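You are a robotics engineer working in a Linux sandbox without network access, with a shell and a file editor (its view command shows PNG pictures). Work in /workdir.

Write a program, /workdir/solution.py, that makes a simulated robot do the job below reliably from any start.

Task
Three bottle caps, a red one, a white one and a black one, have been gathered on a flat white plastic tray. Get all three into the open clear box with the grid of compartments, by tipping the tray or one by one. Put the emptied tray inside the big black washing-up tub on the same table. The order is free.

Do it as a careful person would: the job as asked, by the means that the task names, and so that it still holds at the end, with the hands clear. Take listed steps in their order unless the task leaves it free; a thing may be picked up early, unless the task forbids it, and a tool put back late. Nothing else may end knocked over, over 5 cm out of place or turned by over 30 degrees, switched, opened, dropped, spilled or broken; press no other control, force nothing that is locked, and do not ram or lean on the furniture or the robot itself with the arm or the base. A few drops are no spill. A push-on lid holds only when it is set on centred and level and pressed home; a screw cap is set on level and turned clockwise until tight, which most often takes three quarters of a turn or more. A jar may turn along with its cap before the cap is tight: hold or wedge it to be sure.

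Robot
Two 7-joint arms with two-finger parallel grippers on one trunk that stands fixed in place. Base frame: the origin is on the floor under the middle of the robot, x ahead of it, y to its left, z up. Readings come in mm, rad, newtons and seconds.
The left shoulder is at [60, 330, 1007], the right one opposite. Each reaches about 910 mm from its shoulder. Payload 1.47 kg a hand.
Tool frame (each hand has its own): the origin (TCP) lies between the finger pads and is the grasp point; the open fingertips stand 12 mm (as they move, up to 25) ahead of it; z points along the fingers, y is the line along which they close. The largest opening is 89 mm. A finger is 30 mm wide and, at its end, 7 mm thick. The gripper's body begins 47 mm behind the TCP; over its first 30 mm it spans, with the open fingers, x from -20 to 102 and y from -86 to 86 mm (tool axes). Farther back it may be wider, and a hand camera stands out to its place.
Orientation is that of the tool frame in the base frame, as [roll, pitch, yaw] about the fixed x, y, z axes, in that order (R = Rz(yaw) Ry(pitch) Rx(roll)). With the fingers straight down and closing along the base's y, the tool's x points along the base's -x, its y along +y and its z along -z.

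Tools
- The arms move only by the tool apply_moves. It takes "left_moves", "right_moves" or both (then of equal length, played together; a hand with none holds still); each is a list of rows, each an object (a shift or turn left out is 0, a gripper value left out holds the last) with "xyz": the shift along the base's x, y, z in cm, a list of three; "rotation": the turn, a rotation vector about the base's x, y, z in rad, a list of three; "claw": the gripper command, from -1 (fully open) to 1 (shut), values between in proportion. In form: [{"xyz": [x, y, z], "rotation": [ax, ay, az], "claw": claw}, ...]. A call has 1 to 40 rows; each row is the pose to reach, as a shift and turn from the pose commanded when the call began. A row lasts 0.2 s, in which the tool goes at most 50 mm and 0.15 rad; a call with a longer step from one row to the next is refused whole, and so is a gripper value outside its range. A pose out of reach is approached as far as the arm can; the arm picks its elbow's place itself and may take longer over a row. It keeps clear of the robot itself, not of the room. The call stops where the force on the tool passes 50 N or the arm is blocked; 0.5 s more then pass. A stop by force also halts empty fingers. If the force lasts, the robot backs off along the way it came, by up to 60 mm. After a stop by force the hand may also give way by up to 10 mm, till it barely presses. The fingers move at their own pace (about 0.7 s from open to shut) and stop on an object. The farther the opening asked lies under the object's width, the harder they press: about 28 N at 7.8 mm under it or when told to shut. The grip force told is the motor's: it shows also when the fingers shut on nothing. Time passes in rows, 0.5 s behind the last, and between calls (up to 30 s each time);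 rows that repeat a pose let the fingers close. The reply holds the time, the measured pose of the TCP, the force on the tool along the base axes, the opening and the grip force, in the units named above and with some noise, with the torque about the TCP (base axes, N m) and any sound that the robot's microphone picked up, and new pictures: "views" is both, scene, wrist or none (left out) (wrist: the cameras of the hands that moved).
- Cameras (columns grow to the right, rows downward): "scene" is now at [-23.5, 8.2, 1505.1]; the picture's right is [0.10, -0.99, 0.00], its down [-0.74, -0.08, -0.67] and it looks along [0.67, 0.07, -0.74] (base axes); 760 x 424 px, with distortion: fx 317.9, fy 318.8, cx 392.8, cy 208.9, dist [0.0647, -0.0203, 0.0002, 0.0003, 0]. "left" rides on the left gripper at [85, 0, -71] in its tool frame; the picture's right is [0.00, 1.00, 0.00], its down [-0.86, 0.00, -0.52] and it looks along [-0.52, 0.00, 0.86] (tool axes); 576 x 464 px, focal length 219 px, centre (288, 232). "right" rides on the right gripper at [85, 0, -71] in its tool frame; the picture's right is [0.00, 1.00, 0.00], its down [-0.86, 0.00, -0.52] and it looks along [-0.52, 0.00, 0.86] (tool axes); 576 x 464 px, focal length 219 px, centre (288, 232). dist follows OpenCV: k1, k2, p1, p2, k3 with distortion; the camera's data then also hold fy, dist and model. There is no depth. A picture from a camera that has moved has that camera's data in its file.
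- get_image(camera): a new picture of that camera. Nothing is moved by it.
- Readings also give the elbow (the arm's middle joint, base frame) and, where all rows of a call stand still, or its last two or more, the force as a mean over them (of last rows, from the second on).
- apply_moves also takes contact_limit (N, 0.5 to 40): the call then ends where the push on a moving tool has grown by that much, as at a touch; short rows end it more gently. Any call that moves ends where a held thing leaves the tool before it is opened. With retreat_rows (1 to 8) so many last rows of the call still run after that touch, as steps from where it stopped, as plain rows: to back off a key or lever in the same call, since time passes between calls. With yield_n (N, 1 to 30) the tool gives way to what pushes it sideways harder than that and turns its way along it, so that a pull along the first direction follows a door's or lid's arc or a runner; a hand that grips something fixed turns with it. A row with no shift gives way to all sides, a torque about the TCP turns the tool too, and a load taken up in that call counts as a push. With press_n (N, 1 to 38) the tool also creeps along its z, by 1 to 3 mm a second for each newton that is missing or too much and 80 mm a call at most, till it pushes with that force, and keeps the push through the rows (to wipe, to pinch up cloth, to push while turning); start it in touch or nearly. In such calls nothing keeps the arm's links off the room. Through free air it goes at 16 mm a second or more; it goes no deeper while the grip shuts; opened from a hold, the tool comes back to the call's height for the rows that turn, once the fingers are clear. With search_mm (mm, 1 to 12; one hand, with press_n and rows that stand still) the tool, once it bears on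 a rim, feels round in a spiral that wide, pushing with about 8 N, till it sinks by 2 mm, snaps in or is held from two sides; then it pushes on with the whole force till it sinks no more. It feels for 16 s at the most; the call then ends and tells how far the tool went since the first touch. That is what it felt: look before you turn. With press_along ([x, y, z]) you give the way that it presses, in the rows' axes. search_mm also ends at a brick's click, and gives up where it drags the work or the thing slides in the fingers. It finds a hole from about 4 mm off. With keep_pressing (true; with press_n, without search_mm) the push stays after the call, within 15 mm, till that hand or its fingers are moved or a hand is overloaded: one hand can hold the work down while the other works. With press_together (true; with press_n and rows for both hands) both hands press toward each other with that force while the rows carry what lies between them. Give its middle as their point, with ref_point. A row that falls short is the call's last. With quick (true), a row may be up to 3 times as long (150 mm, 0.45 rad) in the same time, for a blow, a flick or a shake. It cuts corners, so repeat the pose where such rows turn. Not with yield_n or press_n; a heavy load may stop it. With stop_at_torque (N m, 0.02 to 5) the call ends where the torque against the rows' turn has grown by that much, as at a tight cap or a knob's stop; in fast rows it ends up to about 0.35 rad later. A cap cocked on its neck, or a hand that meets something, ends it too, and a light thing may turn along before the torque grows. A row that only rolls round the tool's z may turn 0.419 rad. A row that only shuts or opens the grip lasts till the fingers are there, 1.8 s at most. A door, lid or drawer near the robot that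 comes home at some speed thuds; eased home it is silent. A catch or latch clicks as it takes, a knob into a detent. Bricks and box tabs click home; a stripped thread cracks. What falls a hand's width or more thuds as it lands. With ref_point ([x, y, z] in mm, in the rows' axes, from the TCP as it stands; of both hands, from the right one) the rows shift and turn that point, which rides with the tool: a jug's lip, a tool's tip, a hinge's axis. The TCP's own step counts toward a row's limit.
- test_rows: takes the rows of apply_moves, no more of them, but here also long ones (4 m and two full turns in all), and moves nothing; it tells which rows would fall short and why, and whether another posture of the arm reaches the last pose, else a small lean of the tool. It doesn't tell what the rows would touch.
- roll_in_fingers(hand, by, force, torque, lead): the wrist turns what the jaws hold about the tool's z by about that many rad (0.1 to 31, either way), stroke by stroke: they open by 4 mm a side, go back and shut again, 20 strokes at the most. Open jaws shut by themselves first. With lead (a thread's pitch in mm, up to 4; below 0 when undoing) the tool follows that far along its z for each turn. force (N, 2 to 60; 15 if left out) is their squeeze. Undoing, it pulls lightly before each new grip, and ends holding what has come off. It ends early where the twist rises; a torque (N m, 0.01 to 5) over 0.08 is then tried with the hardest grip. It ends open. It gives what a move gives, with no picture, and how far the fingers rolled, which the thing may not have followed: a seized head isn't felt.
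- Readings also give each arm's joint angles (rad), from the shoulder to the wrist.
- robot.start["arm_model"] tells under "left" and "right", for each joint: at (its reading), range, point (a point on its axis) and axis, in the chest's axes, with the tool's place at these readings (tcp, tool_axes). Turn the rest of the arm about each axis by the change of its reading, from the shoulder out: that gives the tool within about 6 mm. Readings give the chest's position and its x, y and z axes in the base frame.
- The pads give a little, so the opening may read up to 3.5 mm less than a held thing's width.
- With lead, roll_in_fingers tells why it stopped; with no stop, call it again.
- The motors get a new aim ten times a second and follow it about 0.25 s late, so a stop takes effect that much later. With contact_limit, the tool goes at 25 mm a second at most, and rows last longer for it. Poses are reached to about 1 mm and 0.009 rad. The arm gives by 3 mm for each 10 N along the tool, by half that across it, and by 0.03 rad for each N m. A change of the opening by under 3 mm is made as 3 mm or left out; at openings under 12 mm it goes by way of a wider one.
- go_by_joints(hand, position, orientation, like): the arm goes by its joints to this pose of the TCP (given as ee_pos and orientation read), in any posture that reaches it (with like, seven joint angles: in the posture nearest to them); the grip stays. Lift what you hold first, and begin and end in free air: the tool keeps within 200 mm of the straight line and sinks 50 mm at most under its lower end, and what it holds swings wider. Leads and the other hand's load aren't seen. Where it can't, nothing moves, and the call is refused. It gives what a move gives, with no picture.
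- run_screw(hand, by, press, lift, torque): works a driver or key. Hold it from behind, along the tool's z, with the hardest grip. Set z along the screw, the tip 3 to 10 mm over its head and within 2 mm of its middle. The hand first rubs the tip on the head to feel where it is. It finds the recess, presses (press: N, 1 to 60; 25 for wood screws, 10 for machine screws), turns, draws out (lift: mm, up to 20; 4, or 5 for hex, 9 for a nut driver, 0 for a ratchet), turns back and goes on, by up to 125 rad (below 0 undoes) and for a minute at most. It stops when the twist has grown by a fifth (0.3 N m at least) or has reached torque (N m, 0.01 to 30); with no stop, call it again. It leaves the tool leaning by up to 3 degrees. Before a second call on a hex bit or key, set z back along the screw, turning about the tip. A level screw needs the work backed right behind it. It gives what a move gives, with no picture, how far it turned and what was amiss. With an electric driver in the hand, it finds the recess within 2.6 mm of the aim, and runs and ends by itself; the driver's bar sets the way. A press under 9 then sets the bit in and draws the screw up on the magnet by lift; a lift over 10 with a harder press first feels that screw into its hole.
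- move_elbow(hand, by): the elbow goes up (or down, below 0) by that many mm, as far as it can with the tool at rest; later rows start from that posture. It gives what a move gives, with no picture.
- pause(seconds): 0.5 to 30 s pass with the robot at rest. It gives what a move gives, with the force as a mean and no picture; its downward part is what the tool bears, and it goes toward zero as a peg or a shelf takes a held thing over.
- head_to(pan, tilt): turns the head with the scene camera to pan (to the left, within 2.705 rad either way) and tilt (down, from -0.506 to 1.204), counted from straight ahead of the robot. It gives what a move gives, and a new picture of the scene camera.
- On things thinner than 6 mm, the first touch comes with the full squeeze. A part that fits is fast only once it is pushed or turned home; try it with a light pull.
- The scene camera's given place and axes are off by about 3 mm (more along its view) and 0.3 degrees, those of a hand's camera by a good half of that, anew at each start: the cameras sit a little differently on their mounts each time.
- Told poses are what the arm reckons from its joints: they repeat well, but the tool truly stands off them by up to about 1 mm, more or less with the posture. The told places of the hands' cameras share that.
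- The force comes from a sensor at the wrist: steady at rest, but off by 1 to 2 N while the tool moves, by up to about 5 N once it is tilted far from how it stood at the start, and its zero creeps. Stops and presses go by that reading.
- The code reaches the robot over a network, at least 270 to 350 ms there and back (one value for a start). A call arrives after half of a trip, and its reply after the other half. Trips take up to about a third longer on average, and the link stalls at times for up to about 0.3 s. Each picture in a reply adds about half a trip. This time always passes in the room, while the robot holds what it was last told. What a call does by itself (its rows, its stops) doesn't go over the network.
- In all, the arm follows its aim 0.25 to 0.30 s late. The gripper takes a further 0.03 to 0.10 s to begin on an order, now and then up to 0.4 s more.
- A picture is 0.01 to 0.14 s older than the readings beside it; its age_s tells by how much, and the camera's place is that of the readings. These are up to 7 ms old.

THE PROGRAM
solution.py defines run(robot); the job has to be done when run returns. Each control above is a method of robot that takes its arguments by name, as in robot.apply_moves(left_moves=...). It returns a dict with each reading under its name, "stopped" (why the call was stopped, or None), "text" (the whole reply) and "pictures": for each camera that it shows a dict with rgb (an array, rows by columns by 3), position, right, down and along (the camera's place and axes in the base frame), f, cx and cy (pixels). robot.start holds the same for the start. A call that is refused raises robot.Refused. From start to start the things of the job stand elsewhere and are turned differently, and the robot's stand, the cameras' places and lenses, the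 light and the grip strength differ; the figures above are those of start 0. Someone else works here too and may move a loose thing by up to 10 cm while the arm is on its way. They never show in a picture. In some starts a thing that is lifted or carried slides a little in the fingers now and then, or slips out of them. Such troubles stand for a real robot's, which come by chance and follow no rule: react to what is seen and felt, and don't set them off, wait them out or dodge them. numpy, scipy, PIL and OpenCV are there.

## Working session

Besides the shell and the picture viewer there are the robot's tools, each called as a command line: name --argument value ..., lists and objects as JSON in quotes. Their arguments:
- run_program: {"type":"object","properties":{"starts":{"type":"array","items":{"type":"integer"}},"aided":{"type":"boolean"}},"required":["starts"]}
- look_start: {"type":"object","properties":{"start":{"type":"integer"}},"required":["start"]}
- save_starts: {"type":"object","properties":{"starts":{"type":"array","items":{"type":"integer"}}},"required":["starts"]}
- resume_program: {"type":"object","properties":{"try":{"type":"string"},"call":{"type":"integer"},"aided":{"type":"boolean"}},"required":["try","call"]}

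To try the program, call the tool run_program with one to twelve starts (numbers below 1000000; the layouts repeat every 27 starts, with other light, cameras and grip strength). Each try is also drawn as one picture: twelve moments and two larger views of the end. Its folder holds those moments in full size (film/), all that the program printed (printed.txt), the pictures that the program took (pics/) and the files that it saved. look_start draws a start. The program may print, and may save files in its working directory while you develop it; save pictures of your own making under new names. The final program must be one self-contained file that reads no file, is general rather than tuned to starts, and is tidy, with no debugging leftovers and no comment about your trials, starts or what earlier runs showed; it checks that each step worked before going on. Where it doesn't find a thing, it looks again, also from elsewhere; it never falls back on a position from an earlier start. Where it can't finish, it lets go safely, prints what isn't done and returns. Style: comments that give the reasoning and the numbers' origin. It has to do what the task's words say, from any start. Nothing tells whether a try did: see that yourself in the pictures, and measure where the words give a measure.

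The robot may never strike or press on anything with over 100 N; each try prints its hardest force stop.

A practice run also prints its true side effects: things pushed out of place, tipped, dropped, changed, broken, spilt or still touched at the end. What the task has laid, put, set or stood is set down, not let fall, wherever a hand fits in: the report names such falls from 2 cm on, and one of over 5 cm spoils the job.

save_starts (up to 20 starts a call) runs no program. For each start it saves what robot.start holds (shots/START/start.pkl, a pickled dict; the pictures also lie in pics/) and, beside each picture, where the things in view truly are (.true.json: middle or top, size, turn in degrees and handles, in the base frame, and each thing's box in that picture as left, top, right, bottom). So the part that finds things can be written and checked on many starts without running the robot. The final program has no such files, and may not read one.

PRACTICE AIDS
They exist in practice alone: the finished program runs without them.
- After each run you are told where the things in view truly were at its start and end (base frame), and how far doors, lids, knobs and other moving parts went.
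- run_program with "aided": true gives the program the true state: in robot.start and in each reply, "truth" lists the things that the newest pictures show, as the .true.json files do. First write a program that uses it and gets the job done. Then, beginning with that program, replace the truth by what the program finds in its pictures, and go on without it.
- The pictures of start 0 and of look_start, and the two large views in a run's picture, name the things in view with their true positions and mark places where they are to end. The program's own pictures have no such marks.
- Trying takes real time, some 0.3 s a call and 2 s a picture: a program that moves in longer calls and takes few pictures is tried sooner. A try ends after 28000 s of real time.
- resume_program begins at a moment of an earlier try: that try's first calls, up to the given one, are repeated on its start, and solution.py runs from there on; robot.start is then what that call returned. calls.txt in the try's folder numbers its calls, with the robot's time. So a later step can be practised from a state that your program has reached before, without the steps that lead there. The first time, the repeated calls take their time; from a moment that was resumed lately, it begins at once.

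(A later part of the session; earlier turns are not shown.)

run_program --starts '[169,170,171,172,173,174,175,176,177,178,179,180]'

```text
start 169: the program ran to its end; ended at 253 s after 131 calls; force stops 0; side effects: none; picture: runs/027_start169/film.png
truly, at the start (base frame, mm): bottle lid middle [728.0, -214.0, 902.0], turned 2.0 degrees; screw box middle [787.0, -13.0, 899.0], turned -149.0 degrees; small lid middle [740.0, -336.0, 900.0], turned -169.0 degrees; bottle cap middle [700.0, -270.0, 902.0], turned -90.0 degrees; box lid middle [660.0, -270.0, 886.0], turned -90.0 degrees
truly, at the end (base frame, mm): bottle lid middle [767.0, 18.0, 895.0], turned -1.0 degrees; screw box middle [786.0, -13.0, 899.0], turned -150.0 degrees; small lid middle [703.0, -25.0, 895.0], turned 175.0 degrees; bottle cap middle [744.0, -81.0, 898.0], turned -164.0 degrees; box lid middle [708.0, 371.0, 890.0], turned -1.0 degrees; wash tub top [713.0, 342.0, 884.0], turned -91.0 degrees
truly, parts that move: screw box latch turns from 0 (shut) to 100 (open) degrees: 62 at the start, 62 to 62 on the way, 62 at the end; screw box lid turns from 0 (shut) to 100 (open) degrees: 96 at the start, 96 to 96.1 on the way, 96.1 at the end; left stove knob turns from 0 (shut) to 160 (open) degrees: 0 at the start, 0 to 0 on the way, 0 at the end; igniter button slides from 0 (shut) to 5 (open) mm: -0 at the start, -0 to -0 on the way, -0 at the end; right stove knob turns from 0 (shut) to 160 (open) degrees: 0 at the start, 0 to 0 on the way, 0 at the end
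the white cap is not where it was
Done: the caps are in the box, the tray is in the tub.

start 170: the program ran to its end; ended at 215 s after 103 calls; force stops 0; side effects: none; picture: runs/027_start170/film.png
truly, at the start (base frame, mm): bottle lid middle [537.0, -268.0, 902.0], turned -179.0 degrees; screw box middle [684.0, -90.0, 899.0], turned -6.0 degrees; small lid middle [662.0, -374.0, 900.0], turned 173.0 degrees; bottle cap middle [650.0, -320.0, 902.0], turned -90.0 degrees; box lid middle [610.0, -320.0, 886.0], turned -90.0 degrees; screw box latch middle [694.0, 1.0, 1085.0], turned to 62.0 degrees (shut 0.0, open 100.0); screw box lid middle [694.0, 0.0, 991.0], turned to 96.0 degrees (shut 0.0, open 100.0); washing-up tub middle [658.0, 287.0, 947.0], turned -91.0 degrees
truly, at the end (base frame, mm): bottle lid middle [607.0, -117.0, 895.0], turned 173.0 degrees; screw box middle [684.0, -90.0, 899.0], turned -6.0 degrees; small lid middle [679.0, -127.0, 894.0], turned -146.0 degrees; bottle cap middle [747.0, -124.0, 897.0], turned -97.0 degrees; box lid middle [663.0, 326.0, 890.0], turned 2.0 degrees; wash tub top [664.0, 293.0, 884.0], turned -91.0 degrees
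truly, parts that move: screw box latch turns from 0 (shut) to 100 (open) degrees: 62 at the start, 62 to 62 on the way, 62 at the end; screw box lid turns from 0 (shut) to 100 (open) degrees: 96 at the start, 96 to 96 on the way, 96 at the end; left stove knob turns from 0 (shut) to 160 (open) degrees: 0 at the start, 0 to 0 on the way, 0 at the end; right stove knob turns from 0 (shut) to 160 (open) degrees: 0 at the start, 0 to 0 on the way, 0 at the end; left wind shield turns from 0 (shut) to 100 (open) degrees: 92 at the start, 92 to 92 on the way, 92 at the end
Done: the caps are in the box, the tray is in the tub.

start 171: the program ran to its end; ended at 223 s after 107 calls; force stops 0; side effects: none; picture: runs/027_start171/film.png
truly, at the start (base frame, mm): bottle lid middle [527.0, -202.0, 902.0], turned 170.0 degrees; screw box middle [601.0, -27.0, 899.0], turned 35.0 degrees; small lid middle [625.0, -203.0, 900.0], turned -53.0 degrees; bottle cap middle [600.0, -270.0, 902.0], turned -90.0 degrees; box lid middle [560.0, -270.0, 886.0], turned -90.0 degrees; wash tub top [608.0, 337.0, 884.0], turned -91.0 degrees; screw box latch middle [548.0, 48.0, 1085.0], turned to 62.0 degrees (shut 0.0, open 100.0); screw box lid middle [549.0, 47.0, 991.0], turned to 96.0 degrees (shut 0.0, open 100.0); washing-up tub middle [608.0, 337.0, 947.0], turned -91.0 degrees
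truly, at the end (base frame, mm): bottle lid middle [562.0, -99.0, 896.0], turned -165.0 degrees; screw box middle [601.0, -27.0, 899.0], turned 35.0 degrees; small lid middle [625.0, -54.0, 894.0], turned -36.0 degrees; bottle cap middle [668.0, -26.0, 900.0], turned -51.0 degrees; box lid middle [607.0, 371.0, 890.0], turned -1.0 degrees; wash tub top [612.0, 342.0, 884.0], turned -91.0 degrees; small jar middle [599.0, 613.0, 936.0], turned -80.0 degrees; jar spatula middle [573.0, 588.0, 898.0], turned -66.0 degrees
truly, parts that move: screw box latch turns from 0 (shut) to 100 (open) degrees: 62 at the start, 62 to 62 on the way, 62 at the end; screw box lid turns from 0 (shut) to 100 (open) degrees: 96 at the start, 96 to 96 on the way, 96 at the end; left stove knob turns from 0 (shut) to 160 (open) degrees: 0 at the start, 0 to 0 on the way, 0 at the end; igniter button slides from 0 (shut) to 5 (open) mm: -0 at the start, -0 to -0 on the way, -0 at the end; right stove knob turns from 0 (shut) to 160 (open) degrees: 0 at the start, 0 to 0 on the way, 0 at the end
Done: the caps are in the box, the tray is in the tub.

start 172: the program ran to its end; ended at 225 s after 106 calls; force stops 0; side effects: none; picture: runs/027_start172/film.png
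truly, at the start (base frame, mm): bottle lid middle [744.0, -309.0, 902.0], turned 106.0 degrees; screw box middle [754.0, -130.0, 899.0], turned -59.0 degrees; small lid middle [587.0, -374.0, 900.0], turned 52.0 degrees; bottle cap middle [700.0, -370.0, 902.0], turned -90.0 degrees; box lid middle [660.0, -370.0, 886.0], turned -90.0 degrees
truly, at the end (base frame, mm): bottle lid middle [734.0, -154.0, 897.0], turned 15.0 degrees; screw box middle [754.0, -130.0, 899.0], turned -59.0 degrees; small lid middle [690.0, -87.0, 893.0], turned 22.0 degrees; bottle cap middle [769.0, -203.0, 897.0], turned -20.0 degrees; box lid middle [709.0, 271.0, 890.0], turned 0.0 degrees; wash tub top [712.0, 241.0, 884.0], turned -91.0 degrees
truly, parts that move: screw box latch turns from 0 (shut) to 100 (open) degrees: 62 at the start, 62 to 62 on the way, 62 at the end; screw box lid turns from 0 (shut) to 100 (open) degrees: 96 at the start, 96 to 96 on the way, 96 at the end; left stove knob turns from 0 (shut) to 160 (open) degrees: 0 at the start, 0 to 0 on the way, 0 at the end; igniter button slides from 0 (shut) to 5 (open) mm: -0 at the start, -0 to -0 on the way, -0 at the end; right stove knob turns from 0 (shut) to 160 (open) degrees: 0 at the start, 0 to 0 on the way, 0 at the end; left wind shield turns from 0 (shut) to 100 (open) degrees: 92 at the start, 92 to 92 on the way, 92 at the end
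Done: the caps are in the box, the tray is in the tub.

start 173: the program ran to its end; ended at 301 s after 156 calls; force stops 0; side effects: none; picture: runs/027_start173/film.png
truly, at the start (base frame, mm): bottle lid middle [508.0, -363.0, 902.0], turned 55.0 degrees; screw box middle [674.0, -194.0, 899.0], turned 98.0 degrees; small lid middle [569.0, -481.0, 900.0], turned 22.0 degrees; bottle cap middle [600.0, -420.0, 902.0], turned -90.0 degrees; box lid middle [560.0, -420.0, 886.0], turned -90.0 degrees; wash tub top [608.0, 187.0, 884.0], turned -91.0 degrees; screw box latch middle [583.0, -206.0, 1085.0], turned to 62.0 degrees (shut 0.0, open 100.0); screw box lid middle [585.0, -206.0, 991.0], turned to 96.0 degrees (shut 0.0, open 100.0); washing-up tub middle [608.0, 187.0, 947.0], turned -91.0 degrees
truly, at the end (base frame, mm): bottle lid middle [708.0, -185.0, 898.0], turned 71.0 degrees; screw box middle [674.0, -194.0, 899.0], turned 98.0 degrees; small lid middle [715.0, -260.0, 892.0], turned 9.0 degrees; bottle cap middle [873.0, -412.0, 896.0], turned 168.0 degrees; box lid middle [613.0, 234.0, 890.0], turned -9.0 degrees; wash tub top [622.0, 203.0, 884.0], turned -92.0 degrees; jar lid middle [505.0, 606.0, 928.0], turned -90.0 degrees; glass jar middle [555.0, 534.0, 928.0], turned -77.0 degrees; short jar middle [539.0, 606.0, 927.0], turned -90.0 degrees; drinking glass middle [534.0, 668.0, 938.0], turned -95.0 degrees; small jar middle [599.0, 463.0, 936.0], turned -80.0 degrees; screw box latch middle [583.0, -206.0, 1085.0], turned to 62.0 degrees (shut 0.0, open 100.0); jar spatula middle [573.0, 438.0, 898.0], turned -66.0 degrees
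truly, parts that move: screw box latch turns from 0 (shut) to 100 (open) degrees: 62 at the start, 62 to 62 on the way, 62 at the end; screw box lid turns from 0 (shut) to 100 (open) degrees: 96 at the start, 96 to 96 on the way, 96 at the end; left stove knob turns from 0 (shut) to 160 (open) degrees: 0 at the start, 0 to 0 on the way, 0 at the end; igniter button slides from 0 (shut) to 5 (open) mm: -0 at the start, -0 to -0 on the way, -0 at the end; right stove knob turns from 0 (shut) to 160 (open) degrees: 0 at the start, 0 to 0 on the way, 0 at the end; left wind shield turns from 0 (shut) to 100 (open) degrees: 92 at the start, 92 to 92 on the way, 92 at the end
the right hand did not get there (stopped in row 5 (right hand): the held thing left the tool; the commanded pose is now the measured one)
Done: the caps are in the box, the tray is in the tub.

start 174: the program ran to its end; ended at 229 s after 114 calls; force stops 0; side effects: none; picture: runs/027_start174/film.png
truly, at the start (base frame, mm): bottle lid middle [638.0, -329.0, 902.0], turned -104.0 degrees; screw box middle [745.0, -121.0, 899.0], turned -123.0 degrees; small lid middle [640.0, -431.0, 900.0], turned 54.0 degrees; bottle cap middle [750.0, -370.0, 902.0], turned -90.0 degrees; box lid middle [710.0, -370.0, 886.0], turned -90.0 degrees; wash tub top [758.0, 237.0, 884.0], turned -91.0 degrees; washing-up tub middle [758.0, 237.0, 947.0], turned -91.0 degrees; screw box latch middle [822.0, -171.0, 1085.0], turned to 62.0 degrees (shut 0.0, open 100.0)
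truly, at the end (base frame, mm): bottle lid middle [716.0, -104.0, 896.0], turned -45.0 degrees; screw box middle [745.0, -121.0, 899.0], turned -123.0 degrees; small lid middle [676.0, -163.0, 894.0], turned 104.0 degrees; bottle cap middle [753.0, -58.0, 896.0], turned -45.0 degrees; box lid middle [757.0, 269.0, 890.0], turned 2.0 degrees; wash tub top [758.0, 238.0, 884.0], turned -91.0 degrees
truly, parts that move: screw box latch turns from 0 (shut) to 100 (open) degrees: 62 at the start, 62 to 62 on the way, 62 at the end; screw box lid turns from 0 (shut) to 100 (open) degrees: 96 at the start, 96 to 96 on the way, 96 at the end; left stove knob turns from 0 (shut) to 160 (open) degrees: 0 at the start, 0 to 0 on the way, 0 at the end; right stove knob turns from 0 (shut) to 160 (open) degrees: 0 at the start, 0 to 0 on the way, 0 at the end
Done: the caps are in the box, the tray is in the tub.

start 175: the program ran to its end; ended at 214 s after 104 calls; force stops 0; side effects: none; picture: runs/027_start175/film.png
truly, at the start (base frame, mm): bottle lid middle [681.0, -350.0, 902.0], turned 138.0 degrees; screw box middle [779.0, -191.0, 899.0], turned 27.0 degrees; small lid middle [627.0, -486.0, 900.0], turned 147.0 degrees; bottle cap middle [700.0, -420.0, 902.0], turned -90.0 degrees; box lid middle [660.0, -420.0, 886.0], turned -90.0 degrees; screw box latch middle [738.0, -109.0, 1085.0], turned to 62.0 degrees (shut 0.0, open 100.0); screw box lid middle [738.0, -110.0, 991.0], turned to 96.0 degrees (shut 0.0, open 100.0); washing-up tub middle [708.0, 187.0, 947.0], turned -91.0 degrees
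truly, at the end (base frame, mm): bottle lid middle [800.0, -212.0, 898.0], turned 147.0 degrees; screw box middle [779.0, -191.0, 899.0], turned 27.0 degrees; small lid middle [725.0, -253.0, 893.0], turned -173.0 degrees; box lid middle [708.0, 223.0, 890.0], turned 3.0 degrees; wash tub top [707.0, 190.0, 884.0], turned -91.0 degrees; jar lid middle [605.0, 606.0, 928.0], turned -90.0 degrees
truly, parts that move: screw box latch turns from 0 (shut) to 100 (open) degrees: 62 at the start, 62 to 62 on the way, 62 at the end; screw box lid turns from 0 (shut) to 100 (open) degrees: 96 at the start, 96 to 96 on the way, 96 at the end; left stove knob turns from 0 (shut) to 160 (open) degrees: 0 at the start, 0 to 0 on the way, 0 at the end; right stove knob turns from 0 (shut) to 160 (open) degrees: 0 at the start, 0 to 0 on the way, 0 at the end; left wind shield turns from 0 (shut) to 100 (open) degrees: 92 at the start, 92 to 92 on the way, 92 at the end; coffee pot lid turns from 0 (shut) to 105 (open) degrees: -0 at the start, -0 to -0 on the way, -0 at the end; igniter button slides from 0 (shut) to 5 (open) mm: -0 at the start, -0 to -0 on the way, -0 at the end
Done: the caps are in the box, the tray is in the tub.

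start 176: the program ran to its end; ended at 273 s after 128 calls; force stops 0; side effects: none; picture: runs/027_start176/film.png
truly, at the start (base frame, mm): bottle lid middle [679.0, -248.0, 902.0], turned 121.0 degrees; screw box middle [677.0, -64.0, 899.0], turned -155.0 degrees; small lid middle [656.0, -387.0, 900.0], turned 109.0 degrees; bottle cap middle [700.0, -320.0, 902.0], turned -90.0 degrees; box lid middle [660.0, -320.0, 886.0], turned -90.0 degrees; screw box latch middle [716.0, -147.0, 1085.0], turned to 62.0 degrees (shut 0.0, open 100.0); screw box lid middle [715.0, -146.0, 991.0], turned to 96.0 degrees (shut 0.0, open 100.0); washing-up tub middle [708.0, 287.0, 947.0], turned -91.0 degrees
truly, at the end (base frame, mm): bottle lid middle [593.0, -73.0, 897.0], turned 167.0 degrees; screw box middle [677.0, -64.0, 899.0], turned -155.0 degrees; small lid middle [659.0, -32.0, 894.0], turned 132.0 degrees; bottle cap middle [727.0, -11.0, 896.0], turned -53.0 degrees; box lid middle [708.0, 321.0, 890.0], turned 3.0 degrees; wash tub top [708.0, 287.0, 884.0], turned -91.0 degrees
truly, parts that move: screw box latch turns from 0 (shut) to 100 (open) degrees: 62 at the start, 62 to 62 on the way, 62 at the end; screw box lid turns from 0 (shut) to 100 (open) degrees: 96 at the start, 96 to 96 on the way, 96 at the end; left stove knob turns from 0 (shut) to 160 (open) degrees: 0 at the start, 0 to 0 on the way, 0 at the end; igniter button slides from 0 (shut) to 5 (open) mm: -0 at the start, -0 to -0 on the way, -0 at the end; right stove knob turns from 0 (shut) to 160 (open) degrees: 0 at the start, 0 to 0 on the way, 0 at the end
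Done: the caps are in the box, the tray is in the tub.

start 177: the program ran to its end; ended at 217 s after 104 calls; force stops 0; side effects: none; picture: runs/027_start177/film.png
truly, at the start (base frame, mm): bottle lid middle [718.0, -391.0, 902.0], turned -139.0 degrees; screw box middle [763.0, -90.0, 899.0], turned 34.0 degrees; small lid middle [611.0, -380.0, 900.0], turned -88.0 degrees; bottle cap middle [700.0, -320.0, 902.0], turned -90.0 degrees; box lid middle [660.0, -320.0, 886.0], turned -90.0 degrees; screw box latch middle [712.0, -14.0, 1085.0], turned to 62.0 degrees (shut 0.0, open 100.0)
truly, at the end (base frame, mm): bottle lid middle [791.0, -115.0, 898.0], turned -134.0 degrees; screw box middle [763.0, -90.0, 899.0], turned 34.0 degrees; small lid middle [722.0, -155.0, 893.0], turned -43.0 degrees; box lid middle [705.0, 317.0, 890.0], turned 1.0 degrees; wash tub top [708.0, 287.0, 884.0], turned -91.0 degrees
truly, parts that move: screw box latch turns from 0 (shut) to 100 (open) degrees: 62 at the start, 62 to 62 on the way, 62 at the end; screw box lid turns from 0 (shut) to 100 (open) degrees: 96 at the start, 96 to 96 on the way, 96 at the end; left stove knob turns from 0 (shut) to 160 (open) degrees: 0 at the start, 0 to 0 on the way, 0 at the end; igniter button slides from 0 (shut) to 5 (open) mm: -0 at the start, -0 to -0 on the way, -0 at the end; right stove knob turns from 0 (shut) to 160 (open) degrees: 0 at the start, 0 to 0 on the way, 0 at the end; left wind shield turns from 0 (shut) to 100 (open) degrees: 92 at the start, 92 to 92 on the way, 92 at the end
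Done: the caps are in the box, the tray is in the tub.

start 178: the program ran to its end; ended at 221 s after 106 calls; force stops 0; side effects: none; picture: runs/027_start178/film.png
truly, at the start (base frame, mm): bottle lid middle [509.0, -417.0, 902.0], turned 135.0 degrees; screw box middle [615.0, -91.0, 899.0], turned -9.0 degrees; small lid middle [606.0, -303.0, 900.0], turned -44.0 degrees; bottle cap middle [600.0, -370.0, 902.0], turned -90.0 degrees; box lid middle [560.0, -370.0, 886.0], turned -90.0 degrees; wash tub top [608.0, 237.0, 884.0], turned -91.0 degrees; screw box latch middle [629.0, -1.0, 1085.0], turned to 62.0 degrees (shut 0.0, open 100.0); wood screw middle [541.0, -122.0, 887.0], turned 102.0 degrees; screw box lid middle [629.0, -2.0, 991.0], turned to 96.0 degrees (shut 0.0, open 100.0); washing-up tub middle [608.0, 237.0, 947.0], turned -91.0 degrees
truly, at the end (base frame, mm): bottle lid middle [617.0, -121.0, 898.0], turned 130.0 degrees; screw box middle [615.0, -92.0, 899.0], turned -9.0 degrees; small lid middle [676.0, -138.0, 894.0], turned -85.0 degrees; bottle cap middle [555.0, -108.0, 897.0], turned -110.0 degrees; box lid middle [603.0, 267.0, 890.0], turned 0.0 degrees; wash tub top [607.0, 238.0, 884.0], turned -91.0 degrees; jar lid middle [505.0, 656.0, 928.0], turned -90.0 degrees; glass jar middle [555.0, 584.0, 928.0], turned -77.0 degrees; small jar middle [599.0, 513.0, 936.0], turned -80.0 degrees; short jar middle [539.0, 656.0, 927.0], turned -90.0 degrees; jar spatula middle [573.0, 487.0, 898.0], turned -66.0 degrees; drinking glass middle [534.0, 718.0, 938.0], turned -95.0 degrees
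truly, parts that move: screw box latch turns from 0 (shut) to 100 (open) degrees: 62 at the start, 62 to 62 on the way, 62 at the end; screw box lid turns from 0 (shut) to 100 (open) degrees: 96 at the start, 96 to 96 on the way, 96 at the end; left stove knob turns from 0 (shut) to 160 (open) degrees: 0 at the start, 0 to 0 on the way, 0 at the end; igniter button slides from 0 (shut) to 5 (open) mm: -0 at the start, -0 to -0 on the way, -0 at the end; right stove knob turns from 0 (shut) to 160 (open) degrees: 0 at the start, 0 to 0 on the way, 0 at the end
Done: the caps are in the box, the tray is in the tub.

start 179: the program ran to its end; ended at 236 s after 119 calls; force stops 0; side effects: none; picture: runs/027_start179/film.png
truly, at the start (base frame, mm): bottle lid middle [539.0, -329.0, 902.0], turned 41.0 degrees; screw box middle [688.0, -167.0, 899.0], turned -7.0 degrees; small lid middle [594.0, -433.0, 900.0], turned -97.0 degrees; bottle cap middle [650.0, -370.0, 902.0], turned -90.0 degrees; box lid middle [610.0, -370.0, 886.0], turned -90.0 degrees; wash tub top [658.0, 237.0, 884.0], turned -91.0 degrees; screw box latch middle [698.0, -76.0, 1085.0], turned to 62.0 degrees (shut 0.0, open 100.0); screw box lid middle [698.0, -77.0, 991.0], turned to 96.0 degrees (shut 0.0, open 100.0); washing-up tub middle [658.0, 237.0, 947.0], turned -91.0 degrees
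truly, at the end (base frame, mm): bottle lid middle [609.0, -193.0, 895.0], turned 37.0 degrees; screw box middle [688.0, -167.0, 899.0], turned -7.0 degrees; small lid middle [687.0, -201.0, 892.0], turned -88.0 degrees; bottle cap middle [753.0, -202.0, 897.0], turned -88.0 degrees; box lid middle [657.0, 270.0, 890.0], turned -1.0 degrees; wash tub top [661.0, 241.0, 884.0], turned -91.0 degrees; jar lid middle [555.0, 656.0, 928.0], turned -90.0 degrees
truly, parts that move: screw box latch turns from 0 (shut) to 100 (open) degrees: 62 at the start, 62 to 62 on the way, 62 at the end; screw box lid turns from 0 (shut) to 100 (open) degrees: 96 at the start, 96 to 96 on the way, 96 at the end; left stove knob turns from 0 (shut) to 160 (open) degrees: 0 at the start, 0 to 0 on the way, 0 at the end; right stove knob turns from 0 (shut) to 160 (open) degrees: 0 at the start, 0 to 0 on the way, 0 at the end; left wind shield turns from 0 (shut) to 100 (open) degrees: 92 at the start, 92 to 92 on the way, 92 at the end
the right hand did not get there (stopped in row 5 (right hand): the held thing left the tool; the commanded pose is now the measured one)
Done: the caps are in the box, the tray is in the tub.

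start 180: the program ran to its end; ended at 223 s after 106 calls; force stops 0; side effects: none; picture: runs/027_start180/film.png
truly, at the start (base frame, mm): bottle lid middle [696.0, -444.0, 902.0], turned -78.0 degrees; screw box middle [710.0, -109.0, 899.0], turned 35.0 degrees; small lid middle [707.0, -305.0, 900.0], turned 154.0 degrees; bottle cap middle [700.0, -370.0, 902.0], turned -90.0 degrees; box lid middle [660.0, -370.0, 886.0], turned -90.0 degrees; screw box latch middle [658.0, -33.0, 1085.0], turned to 62.0 degrees (shut 0.0, open 100.0); screw box lid middle [659.0, -35.0, 991.0], turned to 96.0 degrees (shut 0.0, open 100.0); washing-up tub middle [708.0, 237.0, 947.0], turned -91.0 degrees
truly, at the end (base frame, mm): bottle lid middle [739.0, -131.0, 898.0], turned -28.0 degrees; screw box middle [710.0, -109.0, 899.0], turned 35.0 degrees; small lid middle [671.0, -176.0, 892.0], turned 140.0 degrees; bottle cap middle [789.0, -70.0, 900.0], turned 49.0 degrees; box lid middle [710.0, 275.0, 890.0], turned 1.0 degrees; wash tub top [711.0, 243.0, 884.0], turned -92.0 degrees
truly, parts that move: screw box latch turns from 0 (shut) to 100 (open) degrees: 62 at the start, 62 to 62 on the way, 62 at the end; screw box lid turns from 0 (shut) to 100 (open) degrees: 96 at the start, 96 to 96 on the way, 96 at the end; left stove knob turns from 0 (shut) to 160 (open) degrees: 0 at the start, 0 to 0 on the way, 0 at the end; igniter button slides from 0 (shut) to 5 (open) mm: -0 at the start, -0 to -0 on the way, -0 at the end; right stove knob turns from 0 (shut) to 160 (open) degrees: 0 at the start, 0 to 0 on the way, 0 at the end; left wind shield turns from 0 (shut) to 100 (open) degrees: 92 at the start, 92 to 92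 on the way, 92 at the end
Done: the caps are in the box, the tray is in the tub.
```

```bash
cd /workdir; ls runs | tail -30; cat runs/027_start173/printed.txt; cat runs/027_start173/calls.txt | tail -120; cat /tmp/d2.py
```

```text
024_start152
024_start153
024_start154
024_start155
024_start156
025_start149
026_start157
026_start158
026_start159
026_start160
026_start161
026_start162
026_start163
026_start164
026_start165
026_start166
026_start167
026_start168
027_start169
027_start170
027_start171
027_start172
027_start173
027_start174
027_start175
027_start176
027_start177
027_start178
027_start179
027_start180
the right hand did not get there (stopped in row 5 (right hand): the held thing left the tool; the commanded pose is now the measured one)
Done: the caps are in the box, the tray is in the tub.
37 74.9 s apply_moves
38 76.7 s apply_moves
39 78.6 s test_rows
40 80.5 s apply_moves
41 82.0 s apply_moves
42 83.6 s apply_moves
43 85.5 s apply_moves
44 87.9 s apply_moves
45 88.2 s get_image
46 90.2 s apply_moves
47 93.6 s apply_moves
48 95.1 s apply_moves
49 96.9 s apply_moves
50 97.2 s get_image
51 99.4 s test_rows
52 102.0 s apply_moves
53 103.7 s apply_moves
54 105.1 s apply_moves
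55 107.3 s apply_moves
56 107.7 s get_image
57 109.3 s apply_moves
58 111.7 s apply_moves
59 112.0 s get_image
60 114.3 s apply_moves
61 116.1 s apply_moves
62 117.8 s apply_moves
63 118.1 s test_rows
64 119.9 s apply_moves
65 121.5 s apply_moves
66 121.8 s get_image
67 124.0 s test_rows
68 126.4 s apply_moves
69 127.6 s apply_moves
70 130.7 s apply_moves
71 130.9 s get_image
72 132.7 s test_rows
73 134.6 s apply_moves
74 138.3 s apply_moves
75 138.7 s get_image
76 140.2 s test_rows
77 141.5 s apply_moves
78 141.8 s get_image
79 143.8 s test_rows
80 145.2 s apply_moves
81 147.2 s apply_moves
82 147.5 s get_image
83 149.5 s test_rows
84 151.3 s apply_moves
85 153.8 s apply_moves
86 154.1 s get_image
87 155.6 s test_rows
88 159.2 s apply_moves
89 159.6 s get_image
90 161.3 s test_rows
91 164.8 s apply_moves
92 166.4 s apply_moves
93 168.1 s apply_moves
94 168.3 s get_image
95 170.2 s test_rows
96 172.2 s apply_moves
97 175.6 s apply_moves
98 175.9 s get_image
99 178.0 s test_rows
100 181.7 s apply_moves
101 184.6 s apply_moves
102 184.8 s get_image
103 186.6 s test_rows
104 188.1 s apply_moves
105 190.3 s apply_moves
106 192.1 s apply_moves
107 192.4 s get_image
108 194.3 s test_rows
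109 197.1 s apply_moves
110 198.8 s apply_moves
111 200.4 s apply_moves
112 202.4 s apply_moves
113 202.8 s get_image
114 205.4 s apply_moves
115 205.7 s test_rows
116 208.4 s apply_moves
117 209.8 s apply_moves
118 213.2 s apply_moves
119 214.5 s apply_moves
120 214.8 s get_image
121 218.6 s apply_moves
122 220.4 s apply_moves
123 220.8 s test_rows
124 223.3 s apply_moves
125 225.0 s apply_moves
126 225.3 s get_image
127 226.0 s test_rows
128 228.4 s apply_moves
129 230.1 s apply_moves
130 231.5 s test_rows
131 240.0 s apply_moves
132 241.2 s apply_moves
133 241.6 s get_image
134 245.8 s apply_moves
135 246.2 s get_image
136 248.2 s apply_moves
137 250.1 s apply_moves
138 253.4 s test_rows
139 254.7 s test_rows
140 256.9 s apply_moves
141 260.1 s apply_moves
142 262.1 s apply_moves
143 266.4 s apply_moves
144 266.7 s get_image
145 273.9 s apply_moves
146 276.8 s apply_moves
147 278.2 s apply_moves
148 281.0 s apply_moves
149 289.1 s apply_moves
150 291.3 s apply_moves
151 293.7 s apply_moves
152 294.1 s test_rows
153 296.1 s apply_moves
154 296.4 s get_image
155 297.1 s test_rows
156 300.6 s apply_moves
import sys,json; sys.path.insert(0,'/workdir/dev')
from vt import *
d=sys.argv[1]; lo,hi=map(int,sys.argv[2:4]); ims=[]
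for f in sorted(glob.glob(d+'/pics/*_right.png')):
    n=int(os.path.basename(f)[:3])
    if lo<=n<=hi:
        j=json.load(open(f[:-4]+'.json')); ims.append(label(cv2.imread(f)[:,:,::-1],f"{n} {np.round(j['position']).tolist()}"))
sheet(ims,4,'/tmp/o.png',.66)
```

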